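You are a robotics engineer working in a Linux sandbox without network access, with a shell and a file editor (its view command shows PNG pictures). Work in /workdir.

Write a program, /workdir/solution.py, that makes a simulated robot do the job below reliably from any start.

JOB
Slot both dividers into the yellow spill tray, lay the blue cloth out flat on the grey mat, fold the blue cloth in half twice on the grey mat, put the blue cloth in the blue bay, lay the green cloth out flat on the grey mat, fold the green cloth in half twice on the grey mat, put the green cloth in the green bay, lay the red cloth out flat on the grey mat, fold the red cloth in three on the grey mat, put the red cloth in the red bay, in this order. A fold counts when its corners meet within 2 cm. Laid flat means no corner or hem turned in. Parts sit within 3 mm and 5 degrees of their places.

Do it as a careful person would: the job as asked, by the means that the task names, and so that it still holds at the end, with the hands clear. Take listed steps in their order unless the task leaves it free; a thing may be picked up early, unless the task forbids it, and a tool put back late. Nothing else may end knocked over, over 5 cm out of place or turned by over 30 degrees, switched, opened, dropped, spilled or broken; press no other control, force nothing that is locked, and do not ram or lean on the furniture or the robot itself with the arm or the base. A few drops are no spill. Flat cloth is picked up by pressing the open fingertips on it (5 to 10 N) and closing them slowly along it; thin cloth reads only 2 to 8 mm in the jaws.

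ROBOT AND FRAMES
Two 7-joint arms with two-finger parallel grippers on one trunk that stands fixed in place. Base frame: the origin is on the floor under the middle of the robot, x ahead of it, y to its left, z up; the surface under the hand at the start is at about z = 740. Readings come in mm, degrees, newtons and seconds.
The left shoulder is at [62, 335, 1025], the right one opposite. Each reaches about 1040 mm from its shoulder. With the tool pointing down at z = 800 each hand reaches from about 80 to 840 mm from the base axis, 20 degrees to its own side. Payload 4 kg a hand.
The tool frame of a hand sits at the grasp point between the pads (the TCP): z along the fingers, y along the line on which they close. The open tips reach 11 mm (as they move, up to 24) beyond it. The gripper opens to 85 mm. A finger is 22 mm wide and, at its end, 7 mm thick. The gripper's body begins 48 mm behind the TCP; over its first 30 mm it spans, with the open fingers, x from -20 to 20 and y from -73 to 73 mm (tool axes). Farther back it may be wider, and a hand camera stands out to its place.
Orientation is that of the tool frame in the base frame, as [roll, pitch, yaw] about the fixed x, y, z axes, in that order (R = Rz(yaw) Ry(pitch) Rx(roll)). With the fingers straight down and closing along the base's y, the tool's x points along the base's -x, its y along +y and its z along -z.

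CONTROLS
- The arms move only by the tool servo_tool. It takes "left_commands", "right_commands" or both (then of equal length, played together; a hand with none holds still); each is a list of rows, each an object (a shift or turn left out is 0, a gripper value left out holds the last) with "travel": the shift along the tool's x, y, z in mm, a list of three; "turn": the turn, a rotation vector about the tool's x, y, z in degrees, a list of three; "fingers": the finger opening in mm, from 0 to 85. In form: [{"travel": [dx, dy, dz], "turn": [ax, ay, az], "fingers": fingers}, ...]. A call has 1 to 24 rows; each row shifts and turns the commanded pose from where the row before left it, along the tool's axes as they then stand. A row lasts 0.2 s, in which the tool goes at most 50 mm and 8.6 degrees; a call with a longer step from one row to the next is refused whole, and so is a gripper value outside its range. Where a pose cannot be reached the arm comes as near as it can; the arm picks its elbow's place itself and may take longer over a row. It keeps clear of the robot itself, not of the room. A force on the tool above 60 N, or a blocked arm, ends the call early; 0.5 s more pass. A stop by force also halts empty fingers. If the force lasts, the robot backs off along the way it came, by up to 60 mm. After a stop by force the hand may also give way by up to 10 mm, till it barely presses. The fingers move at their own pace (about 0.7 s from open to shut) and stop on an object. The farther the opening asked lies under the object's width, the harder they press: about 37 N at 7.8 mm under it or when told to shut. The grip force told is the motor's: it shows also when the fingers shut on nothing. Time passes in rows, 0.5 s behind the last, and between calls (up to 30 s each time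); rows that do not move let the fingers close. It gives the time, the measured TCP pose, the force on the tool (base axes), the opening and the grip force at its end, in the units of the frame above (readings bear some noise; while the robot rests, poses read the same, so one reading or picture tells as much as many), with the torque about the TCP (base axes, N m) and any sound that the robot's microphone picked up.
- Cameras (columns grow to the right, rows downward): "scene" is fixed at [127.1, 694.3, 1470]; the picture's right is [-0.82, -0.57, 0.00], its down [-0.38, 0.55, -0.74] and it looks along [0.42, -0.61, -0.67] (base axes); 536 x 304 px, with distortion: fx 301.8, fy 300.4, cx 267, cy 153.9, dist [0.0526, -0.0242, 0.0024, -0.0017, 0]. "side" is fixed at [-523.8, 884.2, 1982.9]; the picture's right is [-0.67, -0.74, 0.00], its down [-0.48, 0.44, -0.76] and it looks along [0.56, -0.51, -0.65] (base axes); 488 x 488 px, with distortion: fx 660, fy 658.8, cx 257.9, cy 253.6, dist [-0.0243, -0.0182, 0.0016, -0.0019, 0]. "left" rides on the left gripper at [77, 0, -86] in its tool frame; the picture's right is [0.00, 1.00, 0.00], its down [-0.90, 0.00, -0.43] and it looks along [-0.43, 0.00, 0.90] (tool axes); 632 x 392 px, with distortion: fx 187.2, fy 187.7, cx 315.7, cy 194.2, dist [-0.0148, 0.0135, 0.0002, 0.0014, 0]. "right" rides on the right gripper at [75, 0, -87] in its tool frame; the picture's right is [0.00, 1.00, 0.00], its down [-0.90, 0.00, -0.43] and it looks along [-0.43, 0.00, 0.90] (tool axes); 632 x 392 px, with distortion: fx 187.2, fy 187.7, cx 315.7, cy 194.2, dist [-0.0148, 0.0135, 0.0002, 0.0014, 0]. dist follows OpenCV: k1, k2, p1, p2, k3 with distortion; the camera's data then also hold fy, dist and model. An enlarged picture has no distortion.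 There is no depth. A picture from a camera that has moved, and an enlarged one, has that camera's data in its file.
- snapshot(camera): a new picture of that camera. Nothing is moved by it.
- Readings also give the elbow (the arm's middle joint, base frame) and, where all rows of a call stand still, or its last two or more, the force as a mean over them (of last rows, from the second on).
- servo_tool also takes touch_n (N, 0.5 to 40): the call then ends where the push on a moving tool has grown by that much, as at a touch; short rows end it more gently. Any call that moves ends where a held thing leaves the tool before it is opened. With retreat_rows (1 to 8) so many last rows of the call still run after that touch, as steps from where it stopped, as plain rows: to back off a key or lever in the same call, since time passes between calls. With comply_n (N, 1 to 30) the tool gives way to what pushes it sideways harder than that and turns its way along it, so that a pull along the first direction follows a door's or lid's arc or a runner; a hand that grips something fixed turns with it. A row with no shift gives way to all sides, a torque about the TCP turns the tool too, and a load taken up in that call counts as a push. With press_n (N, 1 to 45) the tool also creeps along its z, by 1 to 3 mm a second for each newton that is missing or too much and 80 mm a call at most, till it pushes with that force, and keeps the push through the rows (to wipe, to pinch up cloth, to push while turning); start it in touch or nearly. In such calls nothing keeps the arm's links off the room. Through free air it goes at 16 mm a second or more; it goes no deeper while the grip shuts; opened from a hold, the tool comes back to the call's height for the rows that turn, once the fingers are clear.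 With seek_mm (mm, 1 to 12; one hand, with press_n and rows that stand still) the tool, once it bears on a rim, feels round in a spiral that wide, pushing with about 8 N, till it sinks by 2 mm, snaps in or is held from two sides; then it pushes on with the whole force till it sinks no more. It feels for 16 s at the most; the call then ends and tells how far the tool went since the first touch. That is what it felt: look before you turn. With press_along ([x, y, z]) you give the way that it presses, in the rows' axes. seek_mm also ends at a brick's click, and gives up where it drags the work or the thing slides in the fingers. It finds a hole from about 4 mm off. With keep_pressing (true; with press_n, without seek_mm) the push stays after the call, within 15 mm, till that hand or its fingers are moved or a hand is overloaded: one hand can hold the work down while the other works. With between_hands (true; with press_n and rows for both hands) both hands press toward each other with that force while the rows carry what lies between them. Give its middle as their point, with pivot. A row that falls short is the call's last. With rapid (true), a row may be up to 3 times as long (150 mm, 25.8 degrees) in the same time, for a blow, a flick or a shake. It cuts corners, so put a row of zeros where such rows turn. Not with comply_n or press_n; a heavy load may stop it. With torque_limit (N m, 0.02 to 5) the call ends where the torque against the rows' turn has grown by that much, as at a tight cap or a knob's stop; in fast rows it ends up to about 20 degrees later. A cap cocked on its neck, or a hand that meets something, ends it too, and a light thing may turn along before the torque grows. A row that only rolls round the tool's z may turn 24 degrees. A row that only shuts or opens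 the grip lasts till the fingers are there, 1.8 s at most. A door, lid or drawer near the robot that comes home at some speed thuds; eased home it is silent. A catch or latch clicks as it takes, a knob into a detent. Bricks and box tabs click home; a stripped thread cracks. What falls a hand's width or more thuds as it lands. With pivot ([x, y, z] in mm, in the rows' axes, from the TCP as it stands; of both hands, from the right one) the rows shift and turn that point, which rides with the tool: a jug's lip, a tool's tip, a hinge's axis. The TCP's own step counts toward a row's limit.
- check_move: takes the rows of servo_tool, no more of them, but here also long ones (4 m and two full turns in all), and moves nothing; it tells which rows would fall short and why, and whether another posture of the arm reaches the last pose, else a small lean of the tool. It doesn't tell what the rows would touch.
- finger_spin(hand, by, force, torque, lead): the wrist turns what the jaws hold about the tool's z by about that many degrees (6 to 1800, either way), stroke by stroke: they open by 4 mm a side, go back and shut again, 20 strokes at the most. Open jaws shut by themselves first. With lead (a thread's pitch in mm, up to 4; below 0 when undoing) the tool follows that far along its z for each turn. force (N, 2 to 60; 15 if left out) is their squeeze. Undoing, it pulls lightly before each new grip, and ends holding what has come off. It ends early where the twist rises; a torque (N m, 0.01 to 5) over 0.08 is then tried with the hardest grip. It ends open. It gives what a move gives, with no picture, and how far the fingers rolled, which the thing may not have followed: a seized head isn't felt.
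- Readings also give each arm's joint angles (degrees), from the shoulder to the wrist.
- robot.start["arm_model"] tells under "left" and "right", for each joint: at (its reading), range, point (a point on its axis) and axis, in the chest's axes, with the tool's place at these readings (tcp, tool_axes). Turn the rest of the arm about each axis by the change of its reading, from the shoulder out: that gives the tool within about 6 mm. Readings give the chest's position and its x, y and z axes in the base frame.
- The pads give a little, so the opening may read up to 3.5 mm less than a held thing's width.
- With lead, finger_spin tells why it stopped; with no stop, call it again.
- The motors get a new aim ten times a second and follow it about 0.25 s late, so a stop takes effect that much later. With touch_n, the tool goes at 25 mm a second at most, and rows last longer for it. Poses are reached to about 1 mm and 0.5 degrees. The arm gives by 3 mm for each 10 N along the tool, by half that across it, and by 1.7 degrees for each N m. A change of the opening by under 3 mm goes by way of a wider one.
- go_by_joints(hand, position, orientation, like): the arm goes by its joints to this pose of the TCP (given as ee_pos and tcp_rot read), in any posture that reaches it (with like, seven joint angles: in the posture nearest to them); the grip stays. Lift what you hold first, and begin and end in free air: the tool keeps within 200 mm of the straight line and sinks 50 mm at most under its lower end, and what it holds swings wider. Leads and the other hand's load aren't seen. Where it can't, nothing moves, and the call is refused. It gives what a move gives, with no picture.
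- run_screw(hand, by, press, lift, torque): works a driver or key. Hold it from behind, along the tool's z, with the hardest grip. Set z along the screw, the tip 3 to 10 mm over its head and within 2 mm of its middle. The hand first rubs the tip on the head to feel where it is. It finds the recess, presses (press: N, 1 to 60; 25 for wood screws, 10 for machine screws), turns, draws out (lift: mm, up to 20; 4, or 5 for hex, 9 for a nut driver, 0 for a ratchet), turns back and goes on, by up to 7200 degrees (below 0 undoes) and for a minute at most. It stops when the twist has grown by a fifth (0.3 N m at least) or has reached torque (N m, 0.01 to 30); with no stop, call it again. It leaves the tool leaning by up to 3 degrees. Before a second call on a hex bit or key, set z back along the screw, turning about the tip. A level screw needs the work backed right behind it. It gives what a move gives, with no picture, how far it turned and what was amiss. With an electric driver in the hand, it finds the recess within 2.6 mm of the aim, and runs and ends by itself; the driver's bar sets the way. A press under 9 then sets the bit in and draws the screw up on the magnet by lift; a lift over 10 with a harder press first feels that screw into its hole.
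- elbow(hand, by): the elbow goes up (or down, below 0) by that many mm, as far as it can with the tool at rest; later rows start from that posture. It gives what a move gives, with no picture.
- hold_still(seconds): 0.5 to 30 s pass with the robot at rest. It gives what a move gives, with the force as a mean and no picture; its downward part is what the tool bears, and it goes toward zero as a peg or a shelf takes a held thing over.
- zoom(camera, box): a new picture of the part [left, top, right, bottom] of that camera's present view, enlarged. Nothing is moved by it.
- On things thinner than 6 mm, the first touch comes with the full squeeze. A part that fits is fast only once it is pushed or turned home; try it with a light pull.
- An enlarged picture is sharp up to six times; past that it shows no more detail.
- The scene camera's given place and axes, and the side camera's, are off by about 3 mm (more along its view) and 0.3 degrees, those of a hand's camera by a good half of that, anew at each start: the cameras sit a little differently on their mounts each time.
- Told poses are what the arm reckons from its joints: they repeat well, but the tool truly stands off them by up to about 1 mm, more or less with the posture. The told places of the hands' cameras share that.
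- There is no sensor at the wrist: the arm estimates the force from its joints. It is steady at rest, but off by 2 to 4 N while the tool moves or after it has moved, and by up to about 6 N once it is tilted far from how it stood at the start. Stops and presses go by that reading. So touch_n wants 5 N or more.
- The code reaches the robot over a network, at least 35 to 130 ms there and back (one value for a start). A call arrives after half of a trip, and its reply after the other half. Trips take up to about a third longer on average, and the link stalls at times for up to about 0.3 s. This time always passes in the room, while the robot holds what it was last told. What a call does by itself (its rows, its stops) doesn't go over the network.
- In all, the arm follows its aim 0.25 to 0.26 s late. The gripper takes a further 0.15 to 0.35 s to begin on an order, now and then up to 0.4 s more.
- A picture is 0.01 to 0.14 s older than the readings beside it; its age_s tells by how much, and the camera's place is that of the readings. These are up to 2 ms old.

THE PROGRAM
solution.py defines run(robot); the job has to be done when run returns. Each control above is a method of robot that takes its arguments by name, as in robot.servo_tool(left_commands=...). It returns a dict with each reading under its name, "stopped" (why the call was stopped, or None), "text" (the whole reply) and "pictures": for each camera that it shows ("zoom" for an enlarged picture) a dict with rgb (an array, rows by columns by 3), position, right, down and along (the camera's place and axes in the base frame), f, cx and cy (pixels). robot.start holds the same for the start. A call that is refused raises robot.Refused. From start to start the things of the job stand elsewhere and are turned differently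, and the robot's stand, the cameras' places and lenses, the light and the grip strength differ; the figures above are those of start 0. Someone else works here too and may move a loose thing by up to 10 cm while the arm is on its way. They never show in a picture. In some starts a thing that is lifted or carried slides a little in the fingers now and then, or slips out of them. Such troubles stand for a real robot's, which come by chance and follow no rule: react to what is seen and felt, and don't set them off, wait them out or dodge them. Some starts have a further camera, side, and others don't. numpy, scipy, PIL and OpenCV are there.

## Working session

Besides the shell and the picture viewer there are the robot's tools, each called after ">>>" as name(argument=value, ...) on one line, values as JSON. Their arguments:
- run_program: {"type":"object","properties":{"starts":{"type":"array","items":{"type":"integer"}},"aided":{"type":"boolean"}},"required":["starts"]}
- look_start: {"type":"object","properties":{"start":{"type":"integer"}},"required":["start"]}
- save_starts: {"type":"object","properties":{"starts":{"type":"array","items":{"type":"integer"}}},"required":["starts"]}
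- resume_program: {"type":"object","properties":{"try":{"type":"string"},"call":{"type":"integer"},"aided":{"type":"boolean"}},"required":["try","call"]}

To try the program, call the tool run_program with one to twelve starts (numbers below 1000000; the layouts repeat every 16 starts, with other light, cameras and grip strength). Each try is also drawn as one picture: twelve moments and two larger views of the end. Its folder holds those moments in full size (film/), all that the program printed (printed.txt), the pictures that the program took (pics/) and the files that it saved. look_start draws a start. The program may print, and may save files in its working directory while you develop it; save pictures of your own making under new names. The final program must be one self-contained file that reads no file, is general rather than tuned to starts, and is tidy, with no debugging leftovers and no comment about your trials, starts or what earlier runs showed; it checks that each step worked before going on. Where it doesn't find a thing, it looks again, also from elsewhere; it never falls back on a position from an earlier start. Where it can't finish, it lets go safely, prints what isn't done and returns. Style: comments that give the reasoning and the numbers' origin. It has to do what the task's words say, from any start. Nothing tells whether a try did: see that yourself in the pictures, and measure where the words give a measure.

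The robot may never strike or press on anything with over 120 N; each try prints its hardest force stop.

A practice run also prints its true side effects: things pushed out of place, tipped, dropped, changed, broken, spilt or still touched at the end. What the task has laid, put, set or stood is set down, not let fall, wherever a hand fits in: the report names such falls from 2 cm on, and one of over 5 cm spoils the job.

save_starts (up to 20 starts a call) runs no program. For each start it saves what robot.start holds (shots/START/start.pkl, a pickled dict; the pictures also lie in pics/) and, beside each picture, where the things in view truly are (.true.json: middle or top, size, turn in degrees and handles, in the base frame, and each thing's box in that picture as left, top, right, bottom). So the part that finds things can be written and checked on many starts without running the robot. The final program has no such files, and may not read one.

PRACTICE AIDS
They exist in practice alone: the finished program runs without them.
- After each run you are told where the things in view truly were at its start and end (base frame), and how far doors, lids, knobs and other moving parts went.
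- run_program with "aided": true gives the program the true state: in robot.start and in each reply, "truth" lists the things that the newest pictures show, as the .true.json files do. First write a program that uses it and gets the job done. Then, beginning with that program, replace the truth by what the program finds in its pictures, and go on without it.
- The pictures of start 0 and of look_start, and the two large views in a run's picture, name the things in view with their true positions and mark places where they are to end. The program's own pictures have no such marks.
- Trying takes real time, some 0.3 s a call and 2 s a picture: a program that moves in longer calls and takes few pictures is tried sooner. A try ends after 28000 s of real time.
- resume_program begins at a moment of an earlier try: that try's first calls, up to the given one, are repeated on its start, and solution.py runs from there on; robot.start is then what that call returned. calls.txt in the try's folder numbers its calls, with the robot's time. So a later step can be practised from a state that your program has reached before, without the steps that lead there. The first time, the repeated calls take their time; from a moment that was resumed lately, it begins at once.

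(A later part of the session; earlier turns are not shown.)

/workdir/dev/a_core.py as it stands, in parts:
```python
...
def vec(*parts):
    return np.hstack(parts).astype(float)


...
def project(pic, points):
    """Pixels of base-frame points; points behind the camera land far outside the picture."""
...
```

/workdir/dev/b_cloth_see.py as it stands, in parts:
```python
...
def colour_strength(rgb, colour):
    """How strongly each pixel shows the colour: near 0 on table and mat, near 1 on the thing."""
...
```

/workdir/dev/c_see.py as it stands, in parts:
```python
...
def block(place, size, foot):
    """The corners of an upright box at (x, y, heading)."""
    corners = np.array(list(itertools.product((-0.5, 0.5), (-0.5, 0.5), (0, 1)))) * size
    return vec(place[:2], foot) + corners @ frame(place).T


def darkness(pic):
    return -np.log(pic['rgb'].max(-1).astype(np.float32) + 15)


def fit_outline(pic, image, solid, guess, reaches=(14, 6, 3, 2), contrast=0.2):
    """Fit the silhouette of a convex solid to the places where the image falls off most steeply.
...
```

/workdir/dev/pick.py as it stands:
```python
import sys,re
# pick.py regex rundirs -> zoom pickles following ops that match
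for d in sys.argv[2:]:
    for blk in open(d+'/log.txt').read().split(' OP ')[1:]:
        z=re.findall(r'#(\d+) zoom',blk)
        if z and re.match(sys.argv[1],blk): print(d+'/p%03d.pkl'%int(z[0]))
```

>>> run_program(starts=[0,1,5,9], aided=true)

```text
start 0: the program ran to its end; ended at 124 s after 86 calls; force stops 0; side effects: none; picture: runs/029_start0/film.png
truly, at the start (base frame, mm): long divider middle [787.0, -132.0, 760.0], turned -90.0 degrees; short divider middle [673.0, -217.0, 765.0], turned -84.0 degrees; blue cloth middle [387.0, 435.0, 757.0], its own corners [[378.0, 500.0, 741.0], [314.0, 404.0, 743.0], [398.0, 325.0, 743.0], [471.0, 517.0, 741.0]], 36% lying open; grey mat top [425.0, 60.0, 741.0], turned -90.0 degrees; blue bay top [369.0, -222.0, 744.0], turned -90.0 degrees; green cloth middle [704.0, 400.0, 755.0], its own corners [[713.0, 438.0, 741.0], [775.0, 392.0, 741.0], [700.0, 462.0, 773.0], [620.0, 463.0, 741.0]], 26% lying open; green bay top [540.0, -222.0, 744.0], turned -90.0 degrees; red cloth middle [686.0, 115.0, 758.0], its own corners [[669.0, 129.0, 741.0], [765.0, 20.0, 742.0], [666.0, 57.0, 781.0], [664.0, 231.0, 742.0]], 27% lying open; red bay top [455.0, -374.0, 744.0], turned -90.0 degrees; spill tray middle [455.0, -290.0, 757.0], turned -90.0 degrees; divider stand middle [694.0, -214.0, 748.0], turned -84.0 degrees
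truly, at the end (base frame, mm): long divider middle [454.0, -305.0, 764.0], turned -180.0 degrees; short divider middle [455.0, -222.0, 784.0], turned -90.0 degrees; blue cloth middle [387.0, 435.0, 757.0], its own corners [[378.0, 500.0, 741.0], [314.0, 404.0, 743.0], [398.0, 325.0, 743.0], [471.0, 517.0, 741.0]], 36% lying open; grey mat top [425.0, 60.0, 741.0], turned -90.0 degrees; blue bay top [369.0, -221.0, 744.0], turned -90.0 degrees; green cloth middle [704.0, 400.0, 755.0], its own corners [[713.0, 438.0, 741.0], [775.0, 392.0, 741.0], [700.0, 462.0, 773.0], [620.0, 463.0, 741.0]], 26% lying open; green bay top [540.0, -221.0, 744.0], turned -90.0 degrees; red cloth middle [686.0, 115.0, 758.0], its own corners [[669.0, 129.0, 741.0], [765.0, 20.0, 742.0], [666.0, 57.0, 781.0], [664.0, 231.0, 742.0]], 27% lying open; red bay top [455.0, -373.0, 744.0], turned -90.0 degrees; spill tray middle [455.0, -289.0, 757.0], turned -90.0 degrees; divider stand middle [694.0, -214.0, 748.0], turned -84.0 degrees

start 1: the program ran to its end; ended at 122 s after 86 calls; force stops 0; side effects: none; picture: runs/029_start1/film.png
truly, at the start (base frame, mm): long divider middle [771.0, -281.0, 765.0], turned -108.0 degrees; short divider middle [729.0, -267.0, 765.0], turned -108.0 degrees; blue cloth middle [445.0, 393.0, 754.0], its own corners [[407.0, 454.0, 741.0], [381.0, 362.0, 741.0], [520.0, 265.0, 746.0], [518.0, 496.0, 741.0]], 48% lying open; grey mat top [475.0, 10.0, 741.0], turned -90.0 degrees; blue bay top [419.0, -272.0, 744.0], turned -90.0 degrees; green cloth middle [697.0, 333.0, 754.0], its own corners [[696.0, 364.0, 741.0], [770.0, 334.0, 741.0], [719.0, 409.0, 769.0], [597.0, 367.0, 741.0]], 27% lying open; green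 bay top [590.0, -272.0, 744.0], turned -90.0 degrees; red cloth middle [757.0, 106.0, 757.0], its own corners [[735.0, 132.0, 741.0], [772.0, -6.0, 742.0], [715.0, 162.0, 759.0], [721.0, 220.0, 741.0]], 23% lying open; red bay top [505.0, -424.0, 744.0], turned -90.0 degrees; spill tray middle [505.0, -340.0, 757.0], turned -90.0 degrees; divider stand middle [750.0, -274.0, 748.0], turned -108.0 degrees
truly, at the end (base frame, mm): long divider middle [471.0, -360.0, 764.0], turned 180.0 degrees; short divider middle [471.0, -274.0, 779.0], turned -90.0 degrees; blue cloth middle [445.0, 393.0, 754.0], its own corners [[407.0, 454.0, 741.0], [381.0, 362.0, 741.0], [520.0, 265.0, 746.0], [518.0, 496.0, 741.0]], 48% lying open; grey mat top [475.0, 10.0, 741.0], turned -90.0 degrees; blue bay top [386.0, -275.0, 744.0], turned -90.0 degrees; green cloth middle [697.0, 333.0, 754.0], its own corners [[696.0, 364.0, 741.0], [770.0, 334.0, 741.0], [719.0, 409.0, 769.0], [597.0, 367.0, 741.0]], 27% lying open; green bay top [557.0, -276.0, 744.0], turned -90.0 degrees; red cloth middle [757.0, 106.0, 757.0], its own corners [[735.0, 132.0, 741.0], [772.0, -6.0, 742.0], [715.0, 162.0, 759.0], [721.0, 220.0, 741.0]], 23% lying open; red bay top [471.0, -428.0, 744.0], turned -90.0 degrees; spill tray middle [471.0, -344.0, 757.0], turned -90.0 degrees; divider stand middle [750.0, -274.0, 748.0], turned -108.0 degrees

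start 5: the program ran to its end; ended at 86 s after 54 calls; force stops 0; side effects: none; picture: runs/029_start5/film.png
truly, at the start (base frame, mm): long divider middle [889.0, -279.0, 760.0], turned -86.0 degrees; short divider middle [727.0, -247.0, 765.0], turned -96.0 degrees; blue cloth middle [448.0, 350.0, 755.0], its own corners [[412.0, 415.0, 741.0], [390.0, 321.0, 747.0], [525.0, 230.0, 744.0], [513.0, 457.0, 741.0]], 46% lying open; grey mat top [475.0, 10.0, 741.0], turned -90.0 degrees; blue bay top [419.0, -272.0, 744.0], turned -90.0 degrees; green cloth middle [686.0, 363.0, 754.0], its own corners [[691.0, 402.0, 741.0], [774.0, 373.0, 755.0], [682.0, 422.0, 763.0], [573.0, 361.0, 741.0]], 29% lying open; green bay top [590.0, -272.0, 744.0], turned -90.0 degrees; red cloth middle [800.0, 99.0, 760.0], its own corners [[771.0, 132.0, 741.0], [794.0, -2.0, 742.0], [762.0, 104.0, 780.0], [789.0, 221.0, 741.0]], 26% lying open; red bay top [505.0, -424.0, 744.0], turned -90.0 degrees; spill tray middle [505.0, -340.0, 757.0], turned -90.0 degrees
truly, at the end (base frame, mm): long divider middle [505.0, -356.0, 764.0], turned 180.0 degrees; short divider middle [505.0, -271.0, 764.0], turned -90.0 degrees; blue cloth middle [448.0, 350.0, 755.0], its own corners [[412.0, 415.0, 741.0], [390.0, 321.0, 747.0], [525.0, 230.0, 744.0], [513.0, 457.0, 741.0]], 46% lying open; grey mat top [475.0, 10.0, 741.0], turned -90.0 degrees; blue bay top [420.0, -272.0, 744.0], turned -90.0 degrees; green cloth middle [686.0, 363.0, 754.0], its own corners [[691.0, 402.0, 741.0], [774.0, 373.0, 755.0], [682.0, 422.0, 763.0], [573.0, 361.0, 741.0]], 29% lying open; green bay top [591.0, -272.0, 744.0], turned -90.0 degrees; red cloth middle [800.0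, 99.0, 760.0], its own corners [[771.0, 132.0, 741.0], [794.0, -2.0, 742.0], [762.0, 104.0, 780.0], [789.0, 221.0, 741.0]], 26% lying open; red bay top [505.0, -424.0, 744.0], turned -90.0 degrees; spill tray middle [505.0, -340.0, 757.0], turned -90.0 degrees; divider stand middle [749.0, -249.0, 748.0], turned -96.0 degrees

start 9: the program ran to its end; ended at 84 s after 54 calls; force stops 0; side effects: none; picture: runs/029_start9/film.png
truly, at the start (base frame, mm): long divider middle [811.0, -153.0, 760.0], turned -128.0 degrees; short divider middle [691.0, -164.0, 765.0], turned -94.0 degrees; blue cloth middle [404.0, 391.0, 756.0], its own corners [[366.0, 468.0, 741.0], [356.0, 356.0, 741.0], [481.0, 275.0, 745.0], [495.0, 463.0, 741.0]], 41% lying open; grey mat top [425.0, 110.0, 741.0], turned -90.0 degrees; blue bay top [369.0, -172.0, 744.0], turned -90.0 degrees; green cloth middle [737.0, 438.0, 753.0], its own corners [[755.0, 484.0, 741.0], [806.0, 422.0, 742.0], [733.0, 502.0, 758.0], [650.0, 500.0, 741.0]], 25% lying open; green bay top [540.0, -172.0, 744.0], turned -90.0 degrees; red cloth middle [704.0, 178.0, 758.0], its own corners [[666.0, 199.0, 741.0], [727.0, 85.0, 742.0], [679.0, 218.0, 764.0], [662.0, 293.0, 741.0]], 24% lying open; red bay top [455.0, -324.0, 744.0], turned -90.0 degrees; spill tray middle [455.0, -240.0, 757.0], turned -90.0 degrees; divider stand middle [713.0, -166.0, 748.0], turned -94.0 degrees
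truly, at the end (base frame, mm): long divider middle [456.0, -257.0, 764.0], turned 180.0 degrees; short divider middle [455.0, -171.0, 779.0], turned -90.0 degrees; blue cloth middle [404.0, 391.0, 756.0], its own corners [[366.0, 468.0, 741.0], [356.0, 356.0, 741.0], [481.0, 275.0, 745.0], [495.0, 463.0, 741.0]], 41% lying open; grey mat top [425.0, 110.0, 741.0], turned -90.0 degrees; blue bay top [369.0, -172.0, 744.0], turned -90.0 degrees; green cloth middle [737.0, 438.0, 753.0], its own corners [[755.0, 484.0, 741.0], [806.0, 422.0, 742.0], [733.0, 502.0, 758.0], [650.0, 500.0, 741.0]], 25% lying open; green bay top [540.0, -172.0, 744.0], turned -90.0 degrees; red cloth middle [704.0, 178.0, 758.0], its own corners [[666.0, 199.0, 741.0], [727.0, 85.0, 742.0], [679.0, 218.0, 764.0], [662.0, 293.0, 741.0]], 24% lying open; red bay top [455.0, -324.0, 744.0], turned -90.0 degrees; spill tray middle [455.0, -240.0, 757.0], turned -90.0 degrees
```

```bash
cd /workdir; for s in 0 1 5 9; do echo == $s; grep -E "TEST|lean|gripped|lifted|hover|placed|!!" runs/029_start$s/log.txt | sed -E 's/q=\[[^]]*\]//g; s/ +/ /g; s/divider //' | cut -c1-200; done; RAW=1 python3 dev/show.py 4 474 $(python3 dev/pick.py 'rib' runs/029_start0 runs/029_start1)
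```

```text
== 0
 66 lean 10 [ 787. -132. 760. -90. 0.]
 77 gripped [ 784. -132. 761. -90. 10.]
 80 lifted [ 783. -132. 817. -90. 10.]
 91 hover [ 453. -305. 801. 180. 0.] [ 455. -290. 757. -90. 0.]
 119 TEST long (0, 0) rel [ 0. -16.] end [ 455. -306. 764. 180. 0.] tray moved [0. 0. 0. 0. 0.] F [-0.9 0.2 0.8] z -2.3999999999999773
 131 TEST long (0, 1.5) rel [ 1. -14.] end [ 454. -306. 764. 180. 0.] tray moved [0. 0. 0. 0. 0.] F [ 0.7 -2.5 1.6] z -2.0
 140 #38 t=68.3 {'touch_n': 10} R p=[ 426.1 -307.6 791.1] F=[-0.1 0.8 0.7] gap=4.0 !! stopped in row 7 (right hand): the force on the tool changed by as much as was asked; the commanded pose now lies 
 140 TEST long (0, -1.5) rel [ 0. -18.] end [ 455. -307. 779. -180. 5.] tray moved [0. 0. 0. 0. 0.] F [-0.1 0.8 0.7] z 15.100000000000023
 150 #41 t=72.0 {'touch_n': 10} R p=[ 425.3 -304.7 790.9] F=[-0.7 -0.8 2.3] gap=4.0 !! stopped in row 7 (right hand): the force on the tool changed by as much as was asked; the commanded pose now lies
 150 TEST long (0, 3) rel [ 0. -14.] end [ 454. -305. 779. 180. 5.] tray moved [0. 0. 0. 0. 0.] F [-0.7 -0.8 2.3] z 14.899999999999977
 158 #44 t=75.6 {'touch_n': 10} R p=[ 425.9 -308.1 791.1] F=[0. 1. 0.1] gap=4.0 !! stopped in row 7 (right hand): the force on the tool changed by as much as was asked; the commanded pose now lies on 
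 158 TEST long (0, -3) rel [ 0. -18.] end [ 455. -308. 779. -179. 5.] tray moved [0. 0. 0. 0. 0.] F [0. 1. 0.1] z 15.100000000000023
 167 #47 t=79.3 {'touch_n': 10} R p=[ 425.4 -303.4 790.9] F=[ 0.7 -0.6 0.9] gap=4.0 !! stopped in row 7 (right hand): the force on the tool changed by as much as was asked; the commanded pose now lies
 167 TEST long (0, 4.5) rel [ 1. -13.] end [ 455. -303. 779. 179. 5.] tray moved [0. 0. 0. 0. 0.] F [ 0.7 -0.6 0.9] z 14.899999999999977
 176 #50 t=82.8 {'touch_n': 10} R p=[ 425.7 -305.2 790.7] F=[0.3 0.6 3.2] gap=4.0 !! stopped in row 6 (right hand): the force on the tool changed by as much as was asked; the commanded pose now lies o
 176 TEST long (0, 0) rel [ 1. -15.] end [ 455. -305. 779. 180. 5.] tray moved [0. 0. 0. 0. 0.] F [0.3 0.6 3.2] z 14.700000000000045
 180 placed [ 454. -305. 764. 180. 0.] [ 455. -290. 757. -90. 0.]
 184 lean 0 [ 673. -217. 765. -84. 0.]
 195 gripped [ 672. -217. 765. -84. 0.]
 199 lifted [ 673. -217. 821. -84. 0.]
 205 hover [ 454. -222. 802. -90. 1.] [ 455. -290. 757. -90. 0.]
 215 #64 t=98.8 {'touch_n': 10} R p=[ 455.6 -222.1 794.4] F=[-0.2 -0.3 1.9] gap=4.0 !! stopped in row 6 (right hand): the force on the tool changed by as much as was asked; the commanded pose now lies
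 215 TEST short (0, 0) rel [ 0. 68.] end [ 455. -220. 784. -90. 14.] tray moved [0. 0. 0. 0. 0.] F [-0.2 -0.3 1.9] z 18.399999999999977
 224 #67 t=102.2 {'touch_n': 10} R p=[ 454.5 -224.1 794.1] F=[ 0.5 -0.4 1.8] gap=4.0 !! stopped in row 6 (right hand): the force on the tool changed by as much as was asked; the commanded pose now lie
 224 TEST short (0, 1.5) rel [-1. 68.] end [ 454. -222. 784. -90. 14.] tray moved [0. 0. 0. 0. 0.] F [ 0.5 -0.4 1.8] z 18.100000000000023
 234 #70 t=105.6 {'touch_n': 10} R p=[ 456.4 -225. 794.9] F=[1. 0.7 1. ] gap=4.0 !! stopped in row 5 (right hand): the force on the tool changed by as much as was asked; the commanded pose now lies on
 234 TEST short (0, -1.5) rel [ 2. 68.] end [ 456. -223. 785. -90. 14.] tray moved [0. 0. 0. 0. 0.] F [1. 0.7 1. ] z 18.899999999999977
 238 #73 t=109.1 {'touch_n': 10} R p=[ 454.4 -224.2 794.1] F=[1.4 0.5 1.8] gap=4.0 !! stopped in row 6 (right hand): the force on the tool changed by as much as was asked; the commanded pose now lies 
 238 TEST short (0, 3) rel [-2. 68.] end [ 454. -222. 784. -91. 14.] tray moved [0. 0. 0. 0. 0.] F [1.4 0.5 1.8] z 18.100000000000023
 244 #76 t=112.5 {'touch_n': 10} R p=[ 459.3 -227.4 796.6] F=[ 0.8 -0.5 0.3] gap=4.0 !! stopped in row 6 (right hand): the force on the tool changed by as much as was asked; the commanded pose now lie
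 244 TEST short (0, -3) rel [ 4. 68.] end [ 459. -225. 786. -90. 14.] tray moved [0. 1. 0. 0. 0.] F [ 0.8 -0.5 0.3] z 20.600000000000023
 249 #79 t=115.9 {'touch_n': 10} R p=[ 451.3 -226.9 796.5] F=[ 0.4 -0.4 1. ] gap=4.0 !! stopped in row 6 (right hand): the force on the tool changed by as much as was asked; the commanded pose now lie
 249 TEST short (0, 4.5) rel [-3. 67.] end [ 451. -225. 786. -90. 14.] tray moved [0. 0. 0. 0. 0.] F [ 0.4 -0.4 1. ] z 20.5
 254 #82 t=119.3 {'touch_n': 10} R p=[ 456. -223.7 794.1] F=[0.8 0.4 2.4] gap=4.0 !! stopped in row 6 (right hand): the force on the tool changed by as much as was asked; the commanded pose now lies o
 254 TEST short (0, 0) rel [ 1. 67.] end [ 455. -221. 784. -90. 14.] tray moved [0. 0. 0. 0. 0.] F [0.8 0.4 2.4] z 18.100000000000023
 256 placed [ 455. -222. 784. -90. 14.] [ 455. -289. 757. -90. 0.]
== 1
 64 lean 0 [ 771. -281. 765. -108. 0.]
 74 gripped [ 771. -281. 765. -108. 0.]
 77 lifted [ 771. -282. 821. -108. 0.]
 85 hover [ 504. -355. 799. -180. 0.] [ 505. -340. 757. -90. 0.]
 113 #32 t=56.1 {'touch_n': 10} R p=[ 475. -356.2 787.1] F=[0.5 1.7 0.1] gap=3.8 !! stopped in row 7 (right hand): the force on the tool changed by as much as was asked; the commanded pose now lies on
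 113 TEST long (0, 0) rel [ 1. -17.] end [ 505. -356. 778. 180. 5.] tray moved [0. 0. 0. 0. 0.] F [0.5 1.7 0.1] z 11.100000000000023
 123 #35 t=60.1 {'touch_n': 10} R p=[ 477.9 -356.2 787.8] F=[1.7 1.2 2.4] gap=3.8 !! stopped in row 7 (right hand): the force on the tool changed by as much as was asked; the commanded pose now lies o
 123 TEST long (2, 0) rel [ 2. -16.] end [ 507. -356. 779. -180. 5.] tray moved [0. 0. 0. 0. 0.] F [1.7 1.2 2.4] z 11.799999999999955
 134 TEST long (-2, 0) rel [ -2. -15.] end [ 505. -356. 764. 180. 0.] tray moved [0. 0. 0. 0. 0.] F [1.8 0.7 3. ] z -0.6000000000000227
 144 #41 t=68.2 {'touch_n': 10} R p=[ 478.8 -355.7 787.7] F=[1.1 1.5 1.1] gap=3.8 !! stopped in row 7 (right hand): the force on the tool changed by as much as was asked; the commanded pose now lies o
 144 TEST long (4, 0) rel [ 4. -16.] end [ 508. -356. 779. 180. 5.] tray moved [0. 0. 0. 0. 0.] F [1.1 1.5 1.1] z 11.700000000000045
 153 TEST long (-4, 0) rel [ -3. -17.] end [ 504. -356. 765. -180. 0.] tray moved [0. 0. 0. 0. 0.] F [ 4.4 -0.8 4.7] z -0.20000000000004547
 162 #47 t=76.5 {'touch_n': 10} R p=[ 479.8 -355.2 787.6] F=[0.1 1. 2.8] gap=3.8 !! stopped in row 8 (right hand): the force on the tool changed by as much as was asked; the commanded pose now lies on
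 162 TEST long (6, 0) rel [ 7. -16.] end [ 510. -355. 779. 180. 5.] tray moved [0. 0. 0. 0. 0.] F [0.1 1. 2.8] z 11.600000000000023
 172 #50 t=80.5 {'touch_n': 10} R p=[ 474.9 -355.7 786.9] F=[1.5 0.8 0.7] gap=3.8 !! stopped in row 8 (right hand): the force on the tool changed by as much as was asked; the commanded pose now lies o
 172 TEST long (0, 0) rel [ 0. -15.] end [ 504. -356. 779. -180. 5.] tray moved [0. 0. 0. 0. 0.] F [1.5 0.8 0.7] z 10.899999999999977
 175 placed [ 503. -356. 779. -180. 5.] [ 503. -340. 757. -90. 0.]
 180 lean 0 [ 729. -267. 765. -108. 0.]
 188 gripped [ 730. -267. 765. -108. 0.]
 192 lifted [ 728. -268. 818. -108. 0.]
 199 hover [ 505. -272. 799. -89. 1.] [ 500. -340. 757. -90. 0.]
 208 #64 t=95.6 {'touch_n': 10} R p=[ 500. -270.1 797.2] F=[ 4. 1.6 -1. ] gap=3.8 !! stopped in row 6 (right hand): the force on the tool changed by as much as was asked; the commanded pose now lies o
 208 TEST short (0, 0) rel [ 0. 68.] end [ 500. -272. 785. -90. 9.] tray moved [-6. -1. 0. 0. 0.] F [ 4. 1.6 -1. ] z 21.200000000000045
 219 #67 t=99.2 {'touch_n': 10} R p=[ 493.6 -268.3 792.2] F=[ 3.4 2.3 -1.3] gap=3.8 !! stopped in row 7 (right hand): the force on the tool changed by as much as was asked; the commanded pose now lies
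 219 TEST short (2, 0) rel [ 0. 71.] end [ 494. -270. 780. -89. 11.] tray moved [-6. 1. 0. 0. 0.] F [ 3.4 2.3 -1.3] z 16.200000000000045
 229 #70 t=102.8 {'touch_n': 10} R p=[ 488.5 -269.3 792.4] F=[2.3 2.6 1.2] gap=3.8 !! stopped in row 6 (right hand): the force on the tool changed by as much as was asked; the commanded pose now lies 
 229 TEST short (-2, 0) rel [ 1. 66.] end [ 489. -272. 780. -90. 10.] tray moved [-5. -1. 0. 0. 0.] F [2.3 2.6 1.2] z 16.399999999999977
 237 #73 t=106.4 {'touch_n': 10} R p=[ 485. -266.9 791.8] F=[2.8 1.3 2.4] gap=3.8 !! stopped in row 7 (right hand): the force on the tool changed by as much as was asked; the commanded pose now lies o
 237 TEST short (4, 0) rel [ 2. 71.] end [ 485. -269. 780. -90. 11.] tray moved [-4. 0. 0. 0. 0.] F [2.8 1.3 2.4] z 15.799999999999955
 242 #76 t=110.2 {'touch_n': 10} R p=[ 479.6 -272.3 791.5] F=[0. 2.4 0.4] gap=3.8 !! stopped in row 7 (right hand): the force on the tool changed by as much as was asked; the commanded pose now lies o
 242 TEST short (-4, 0) rel [ 2. 66.] end [ 480. -274. 779. -90. 11.] tray moved [-6. -3. 0. 0. 0.] F [0. 2.4 0.4] z 15.5
 248 #79 t=113.7 {'touch_n': 10} R p=[ 471.8 -268.4 791.4] F=[0.3 2.2 0.2] gap=3.8 !! stopped in row 6 (right hand): the force on the tool changed by as much as was asked; the commanded pose now lies 
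 248 TEST short (6, 0) rel [-1. 73.] end [ 472. -271. 779. -90. 11.] tray moved [-2. 0. 0. 0. 0.] F [0.3 2.2 0.2] z 15.399999999999977
 253 #82 t=117.2 {'touch_n': 10} R p=[ 471. -272. 790.9] F=[-0.7 4.1 2. ] gap=3.8 !! stopped in row 6 (right hand): the force on the tool changed by as much as was asked; the commanded pose now lies o
 253 TEST short (0, 0) rel [ 0. 67.] end [ 471. -274. 779. -90. 11.] tray moved [0. 0. 0. 0. 0.] F [-0.7 4.1 2. ] z 14.899999999999977
 256 placed [ 471. -274. 779. -90. 11.] [ 471. -344. 757. -90. 0.]
== 5
 47 lean 20 [ 889. -279. 760. -86. 0.]
 59 gripped [ 884. -279. 762. -86. 20.]
 63 lifted [ 883. -279. 815. -86. 20.]
 73 hover [ 506. -356. 798. 180. 2.] [ 505. -340. 757. -90. 0.]
 100 #24 t=48.8 {'touch_n': 10} R p=[ 475.5 -353.9 793.9] F=[-0.2 -3.2 0.6] gap=4.1 !! stopped in row 6 (right hand): the force on the tool changed by as much as was asked; the commanded pose now lies
 100 TEST long (2, 2) rel [ 1. -15.] end [ 505. -354. 779. 180. 5.] tray moved [0. 0. 0. 0. 0.] F [-0.2 -3.2 0.6] z 17.899999999999977
 109 #27 t=52.3 {'touch_n': 10} R p=[ 471.9 -357. 793.2] F=[-0.9 -2. 0. ] gap=4.1 !! stopped in row 6 (right hand): the force on the tool changed by as much as was asked; the commanded pose now lies o
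 109 TEST long (-2, -2) rel [ -3. -16.] end [ 502. -357. 779. -180. 5.] tray moved [0. 0. 0. 0. 0.] F [-0.9 -2. 0. ] z 17.200000000000045
 121 TEST long (0, 0) rel [ 0. -16.] end [ 506. -356. 764. 180. 0.] tray moved [0. 0. 0. 0. 0.] F [-1.9 -1. 4.7] z -0.6000000000000227
 125 placed [ 506. -356. 764. 180. 0.] [ 505. -340. 757. -90. 0.]
 129 lean 0 [ 727. -247. 765. -96. 0.]
 141 gripped [ 727. -247. 765. -96. 0.]
 143 lifted [ 728. -247. 821. -96. 0.]
 149 hover [ 504. -272. 801. -90. 1.] [ 505. -340. 757. -90. 0.]
 157 #44 t=72.3 {'touch_n': 10} R p=[ 505. -269.7 799.6] F=[-1. -2.8 -2.3] gap=4.1 !! stopped in row 6 (right hand): the force on the tool changed by as much as was asked; the commanded pose now lies 
 157 TEST short (2, 2) rel [-1. 71.] end [ 505. -270. 789. -90. 6.] tray moved [0. 0. 0. 0. 0.] F [-1. -2.8 -2.3] z 23.600000000000023
 167 #47 t=76.4 {'touch_n': 10} R p=[ 506.1 -271.6 781. ] F=[-2. 0.5 1.3] gap=4.1 !! stopped in row 8 (right hand): the force on the tool changed by as much as was asked; the commanded pose now lies o
 167 TEST short (-2, -2) rel [ 2. 66.] end [ 506. -272. 770. -90. 4.] tray moved [0. 0. 0. 0. 0.] F [-2. 0.5 1.3] z 5.0
 178 TEST short (0, 0) rel [ 1. 69.] end [ 505. -271. 767. -90. 2.] tray moved [0. 0. 0. 0. 0.] F [-1. 0.1 6.6] z 1.2000000000000455
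 183 placed [ 505. -271. 764. -90. 0.] [ 505. -340. 757. -90. 0.]
== 9
 47 lean 10 [ 811. -153. 760. -128. 0.]
 57 gripped [ 809. -151. 761. -128. 10.]
 61 lifted [ 809. -150. 817. -128. 10.]
 70 hover [ 456. -256. 802. 180. 1.] [ 455. -240. 757. -90. 0.]
 96 #24 t=47.1 {'touch_n': 10} R p=[ 426.6 -253.4 803.7] F=[ 1.1 -1.8 2. ] gap=3.8 !! stopped in row 4 (right hand): the force on the tool changed by as much as was asked; the commanded pose now lies 
 96 TEST long (2, 2) rel [ 2. -14.] end [ 457. -254. 794. 180. 0.] tray moved [0. 0. 0. 0. 0.] F [ 1.1 -1.8 2. ] z 27.700000000000045
 104 #27 t=50.6 {'touch_n': 10} R p=[ 422.1 -256.7 791.3] F=[0.5 0.2 2.3] gap=3.8 !! stopped in row 7 (right hand): the force on the tool changed by as much as was asked; the commanded pose now lies o
 104 TEST long (-2, -2) rel [ -2. -18.] end [ 454. -257. 779. -180. 5.] tray moved [0. 0. 0. 0. 0.] F [0.5 0.2 2.3] z 15.299999999999955
 115 TEST long (0, 0) rel [ 1. -17.] end [ 455. -256. 766. 180. 1.] tray moved [0. 0. 0. 0. 0.] F [1.6 0.5 2.9] z -0.6000000000000227
 120 placed [ 455. -256. 764. 180. 0.] [ 455. -240. 757. -90. 0.]
 124 lean 0 [ 691. -164. 765. -94. 0.]
 136 gripped [ 690. -164. 765. -94. 0.]
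 139 lifted [ 690. -165. 821. -94. 0.]
 144 hover [ 455. -172. 799. -90. 0.] [ 455. -240. 757. -90. 0.]
 154 #44 t=70.8 {'touch_n': 10} R p=[ 453.7 -168.2 789.3] F=[1.7 1.8 1.7] gap=3.8 !! stopped in row 8 (right hand): the force on the tool changed by as much as was asked; the commanded pose now lies o
 154 TEST short (2, 2) rel [-2. 69.] end [ 453. -170. 779. -90. 10.] tray moved [0. 0. 0. 0. 0.] F [1.7 1.8 1.7] z 13.299999999999955
 164 #47 t=74.6 {'touch_n': 10} R p=[ 456. -168.5 790. ] F=[1.4 2.6 0.6] gap=3.8 !! stopped in row 7 (right hand): the force on the tool changed by as much as was asked; the commanded pose now lies on
 164 TEST short (-2, -2) rel [ 1. 66.] end [ 456. -171. 779. -90. 10.] tray moved [0. 0. 0. 0. 0.] F [1.4 2.6 0.6] z 14.0
 174 #50 t=78.4 {'touch_n': 10} R p=[ 455.5 -168.4 789.5] F=[0.9 1.2 2.2] gap=3.8 !! stopped in row 8 (right hand): the force on the tool changed by as much as was asked; the commanded pose now lies o
 174 TEST short (0, 0) rel [ 1. 69.] end [ 456. -171. 779. -90. 10.] tray moved [0. 0. 0. 0. 0.] F [0.9 1.2 2.2] z 13.5
 178 placed [ 455. -171. 779. -90. 11.] [ 455. -240. 757. -90. 0.]
```

View /tmp/m.png

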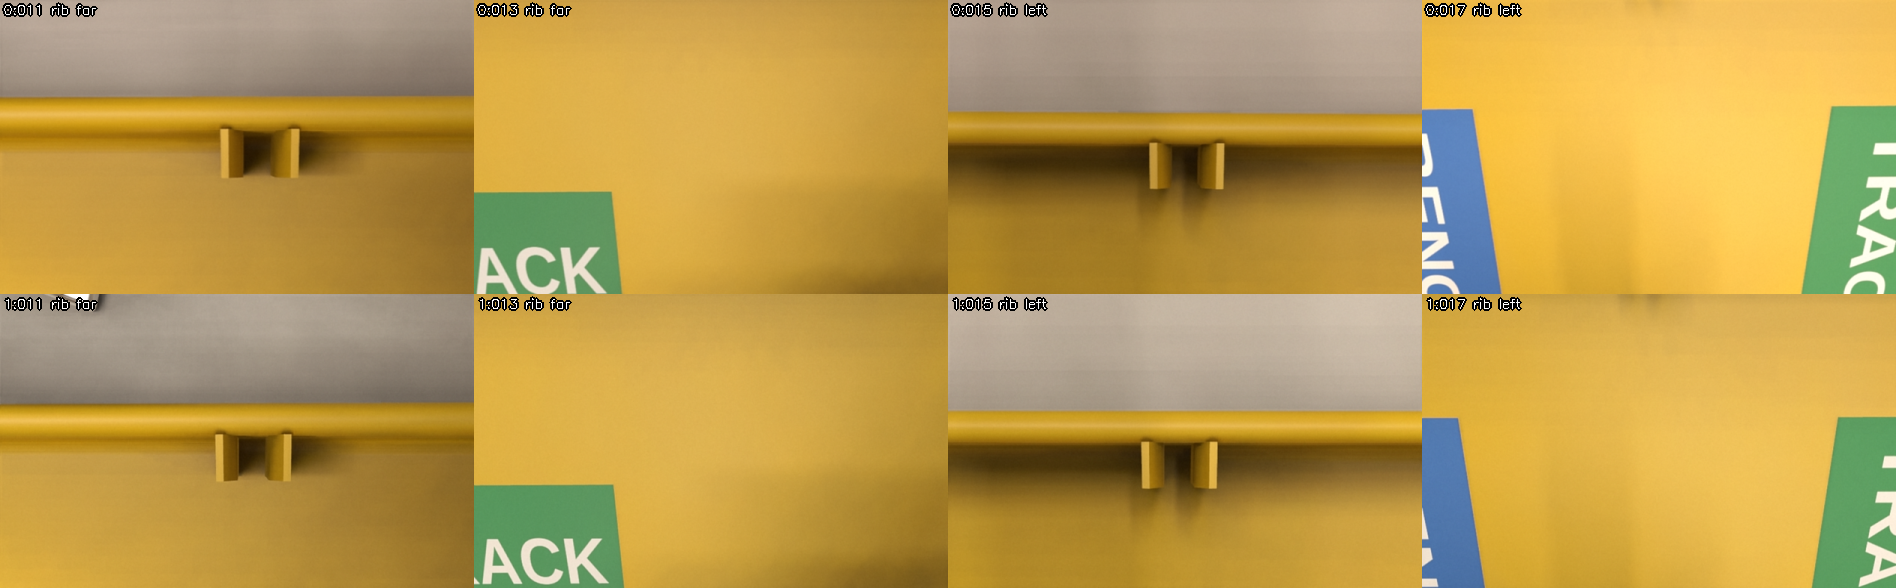

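```bash
cd /workdir && RAW=1 python3 dev/show.py 3 632 $(python3 dev/pick.py 'held|scene' runs/029_start5) $(python3 dev/pick.py 'end' runs/029_start5); ls runs/029_start5/*.pkl; grep -E "zoom|snapshot" runs/029_start5/log.txt
```

```text
runs/029_start5/p004.pkl
runs/029_start5/p005.pkl
runs/029_start5/p007.pkl
runs/029_start5/p009.pkl
runs/029_start5/p011.pkl
runs/029_start5/p013.pkl
runs/029_start5/p018.pkl
runs/029_start5/p020.pkl
runs/029_start5/p022.pkl
runs/029_start5/p034.pkl
runs/029_start5/p036.pkl
runs/029_start5/p041.pkl
runs/029_start5/p042.pkl
runs/029_start5/p054.pkl
  25 #4 zoom right tray0
  26 #5 snapshot right tray0
  32 #7 zoom right tray90
  41 #9 zoom right tray-90
  47 #11 zoom right see long divider
  54 #13 snapshot right see long divider
  75 #18 snapshot right held long divider
  83 #20 zoom left held long divider
  94 #22 zoom scene scene long divider
 129 #34 zoom right see short divider
 136 #36 snapshot right see short divider
 151 #41 snapshot right held short divider
 152 #42 zoom scene scene short divider
 190 #54 zoom right end
```

View /tmp/m.png

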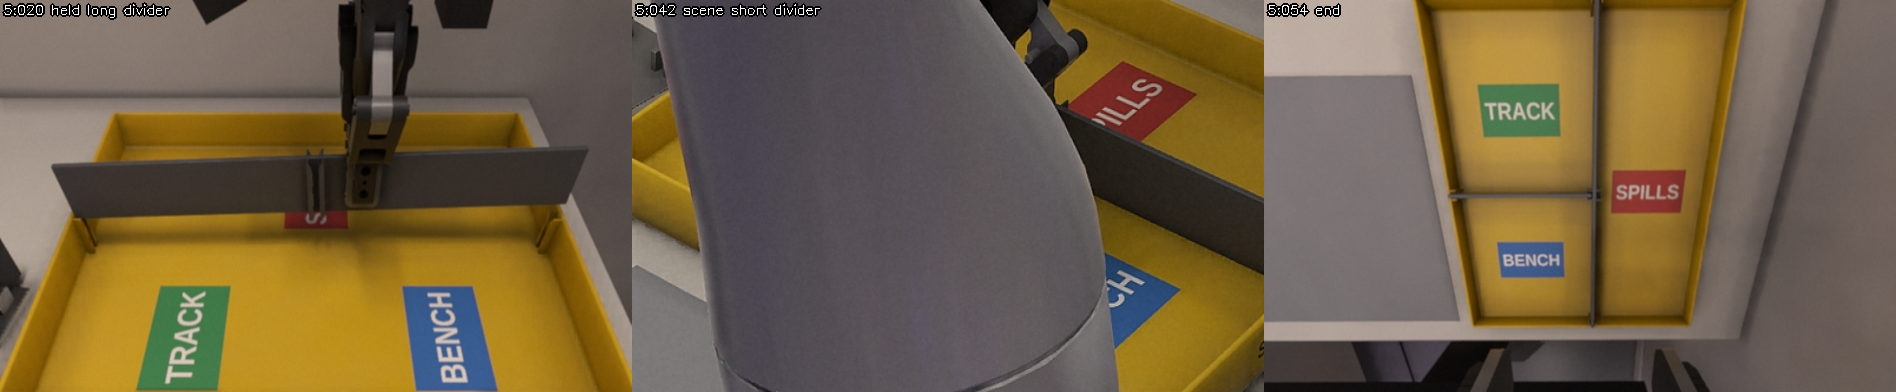

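```bash
cd /workdir && RAW=1 python3 dev/show.py 3 632 runs/029_start5/p0{18,41,13,36,07,11}.pkl
```

```text
(no output)
```

View /tmp/m.png

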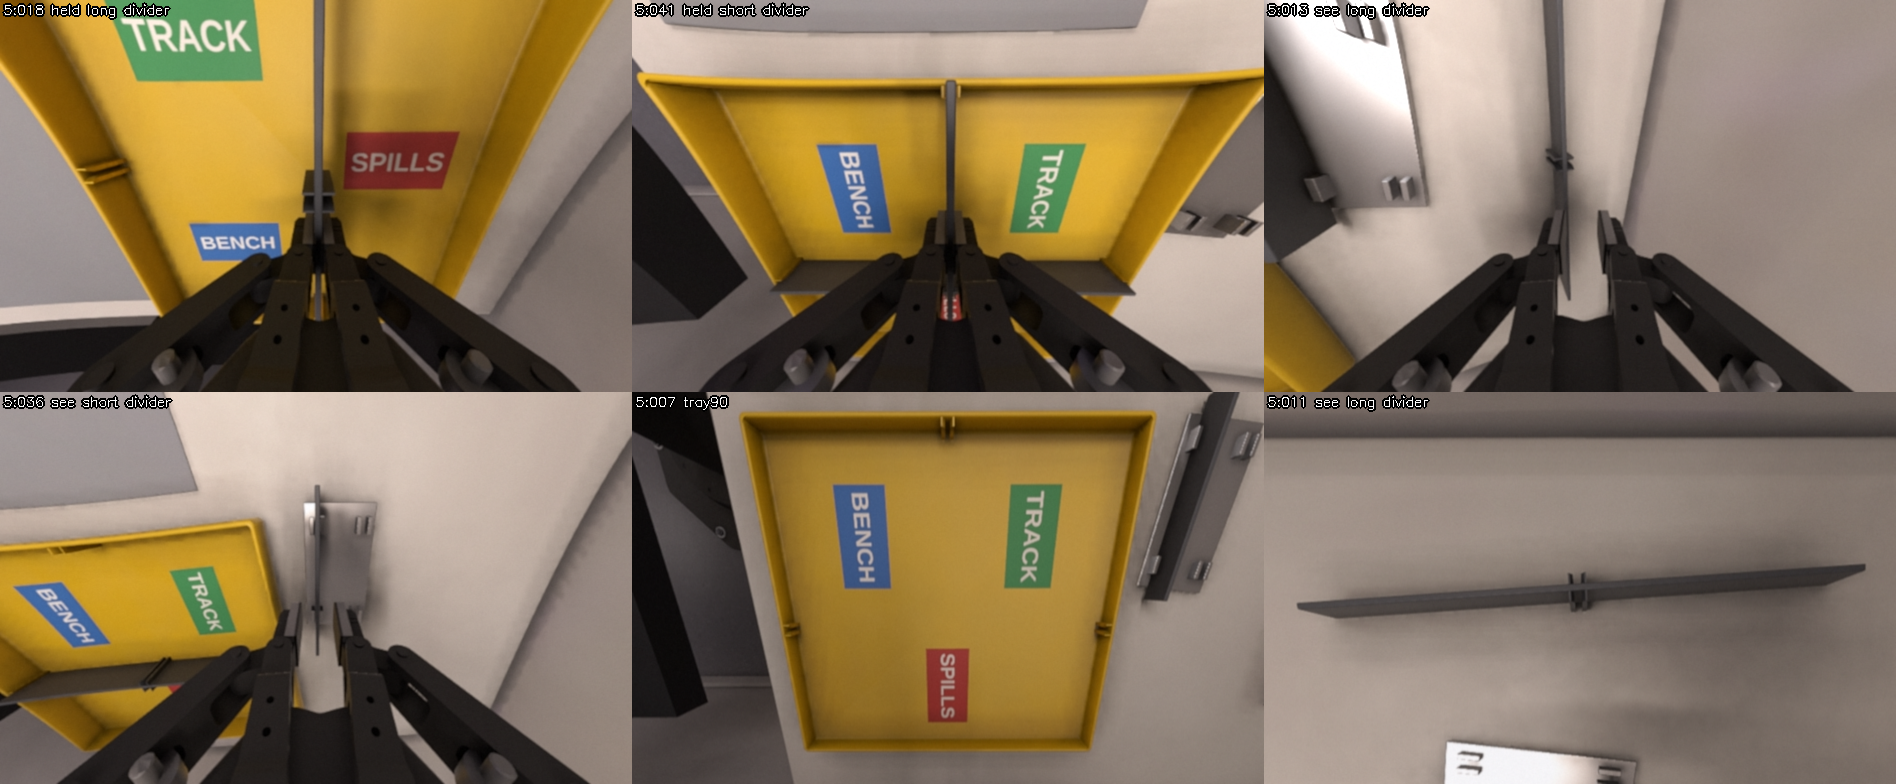

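```bash
cd /workdir && cat > /tmp/t3.py <<'EOF'
import pickle,time,json,glob
for f in ('a_core','b_cloth_see','c_see'): exec(open('/workdir/dev/%s.py'%f).read())
np.set_printoptions(precision=2,suppress=True,linewidth=200)
for s in (0,1,5,9):
    fs=sorted(glob.glob(f'/workdir/runs/029_start{s}/p*.pkl')); Ds=[pickle.load(open(f,'rb')) for f in fs]
    T={t['name']:t for D in Ds[::-1] for t in D['truth']}
    c=vec(T['spill tray']['centre'][:2]); R={}
    for D in Ds:
        pic=D['pic']
        if D['tag'].startswith('tray') and pic.get('dist') is None:
            yellow=np.clip(colour_strength(pic['rgb'],'yellow'),0,1)
            p,sh=fit_outline(pic,yellow,lambda p:block(p,vec(p[3:5],0),772),vec(c,0,346,308))
            R[D['tag']]=p; print(s,D['tag'],p-vec(c,0,0,0),round(sh,2),pic['position'])
        if D['tag'].startswith('see') and pic.get('dist') is None:
            d=T[D['tag'][4:]]
            p,sh=fit_outline(pic,darkness(pic),lambda p:block(p,vec(p[3],4,p[4]),d['foot_top_z'][0]),vec(d['centre'][:2],d['yaw'],d['size'][0],40))
            print(s,D['tag'],p-vec(d['centre'][:2],d['yaw'],0,0),round(sh,2))
    print('   mean',(R['tray90']+R['tray-90'])/2-vec(c,0,0,0))
EOF
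python3 /tmp/t3.py
```

```text
0 tray0 [-210.94   -1.69    0.07  -76.15  310.31] 0.0 [ 480.8 -289.7 1153. ]
0 tray90 [  1.39  -0.1    0.13 347.92 309.99] 1.0 [ 454.7 -263.  1152.5]
0 tray-90 [ -0.17  -1.34   0.09 347.85 309.74] 1.0 [ 454.2 -316.3 1153.1]
0 see long divider [  7.89  13.76 109.14   0.79 -50.39] 0.0
0 see short divider [  0.43  -1.21  -0.09 157.16  48.37] 0.62
   mean [  0.61  -0.72   0.11 347.89 309.86]
1 tray0 [ -799.49    -2.45     0.21 -1255.31   309.67] 0.0 [ 532.1 -339.6 1153.7]
1 tray90 [  0.86   0.45   0.1  347.78 309.62] 1.0 [ 506.3 -312.6 1152.3]
1 tray-90 [  0.61  -0.87   0.09 347.56 309.29] 1.0 [ 505.9 -367.7 1152.6]
1 see long divider [  3.9   -0.25  -0.05 293.84  72.03] 0.47
1 see short divider [  2.53  -0.59  -0.1  153.64  53.83] 0.61
   mean [  0.74  -0.21   0.1  347.67 309.46]
5 tray0 [108.76   0.27   0.13 555.3  309.17] 0.51 [ 532.8 -338.4 1152.4]
5 tray90 [  2.3    2.7    0.13 348.02 309.68] 1.0 [ 505.9 -313.9 1152.7]
5 tray-90 [  1.35  -1.91   0.12 347.88 309.6 ] 1.0 [ 505.5 -367.7 1152.7]
5 see long divider [  2.9    0.08  -0.19 341.14  36.94] 0.95
5 see short divider [  3.89   0.32   0.03 152.56  55.55] 0.72
   mean [  1.83   0.4    0.12 347.95 309.64]
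9 tray0 [159.61  -2.82  -0.06 664.73 309.17] 0.49 [ 479.3 -239.5 1152.6]
9 tray90 [  1.72   0.8   -0.01 346.66 308.75] 1.0 [ 454.4 -214.  1152.7]
9 tray-90 [ -3.53  -0.96  -0.   346.52 308.48] 1.0 [ 454.7 -265.7 1152.8]
9 see long divider [-1434.6  -1962.25     1.68  5227.19    14.16] 0.0
9 see short divider [  0.41  -2.08  -0.35 152.54  54.03] 0.67
   mean [ -0.91  -0.08  -0.01 346.59 308.61]
```

```bash
cd /workdir && cat > /tmp/t4.py <<'EOF'
import pickle,time,json,glob
for f in ('a_core','b_cloth_see','c_see'): exec(open('/workdir/dev/%s.py'%f).read())
np.set_printoptions(precision=2,suppress=True,linewidth=200)
def draw(im,pic,C,col,k):
    uv=project(pic,C); h=cv2.convexHull(uv.astype(np.float32),returnPoints=False)[:,0]
    for i,j in zip(h,np.roll(h,-1)):
        q=project(pic,np.linspace(C[i],C[j],20)); cv2.polylines(im,[np.round(((q+.5)*k-.5)*16).astype(np.int32)],False,col,1,cv2.LINE_AA,4)
ims=[]
for s in (0,1,5,9):
    fs=sorted(glob.glob(f'/workdir/runs/029_start{s}/p*.pkl')); Ds=[pickle.load(open(f,'rb')) for f in fs]
    for D in Ds:
        pic=D['pic']
        if D['tag'].startswith('see') and pic.get('dist') is None:
            d={t['name']:t for t in D['truth']}[D['tag'][4:]]
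            dark=darkness(pic); dark=np.minimum(dark,np.median(dark)+.55)
            p,sh=fit_outline(pic,dark,lambda p:block(p,vec(p[3],4,40),d['foot_top_z'][0]),vec(d['centre'][:2],d['yaw'],d['size'][0]),(10,5,3))
            print(s,D['tag'],p-vec(d['centre'][:2],d['yaw'],0),round(sh,2))
            im=pic['rgb'][:389,:,::-1].copy(); draw(im,pic,block(p,vec(p[3],4,40),d['foot_top_z'][0]),(0,0,255),1); ims.append(cv2.resize(im,(632,389)))
ims.append(ims[0]*0)
cv2.imwrite('/tmp/m.png',np.vstack([np.hstack(ims[k:k+3]) for k in (0,3,6)]))
EOF
python3 /tmp/t4.py
```

```text
0 see long divider [  0.8   -1.86   0.62 337.41] 0.37
0 see short divider [ -0.25  -1.36  -0.13 162.49] 0.7
1 see long divider [  1.33  -0.21  -0.01 335.78] 0.4
1 see short divider [  1.48  -0.65  -0.   162.34] 0.51
5 see long divider [  2.48  -0.06  -0.2  337.18] 0.84
5 see short divider [  2.72   0.15   0.03 162.57] 0.51
9 see long divider [ -0.25  -2.61   0.4  333.83] 0.44
9 see short divider [ -0.72  -2.3   -0.43 161.47] 0.51
```

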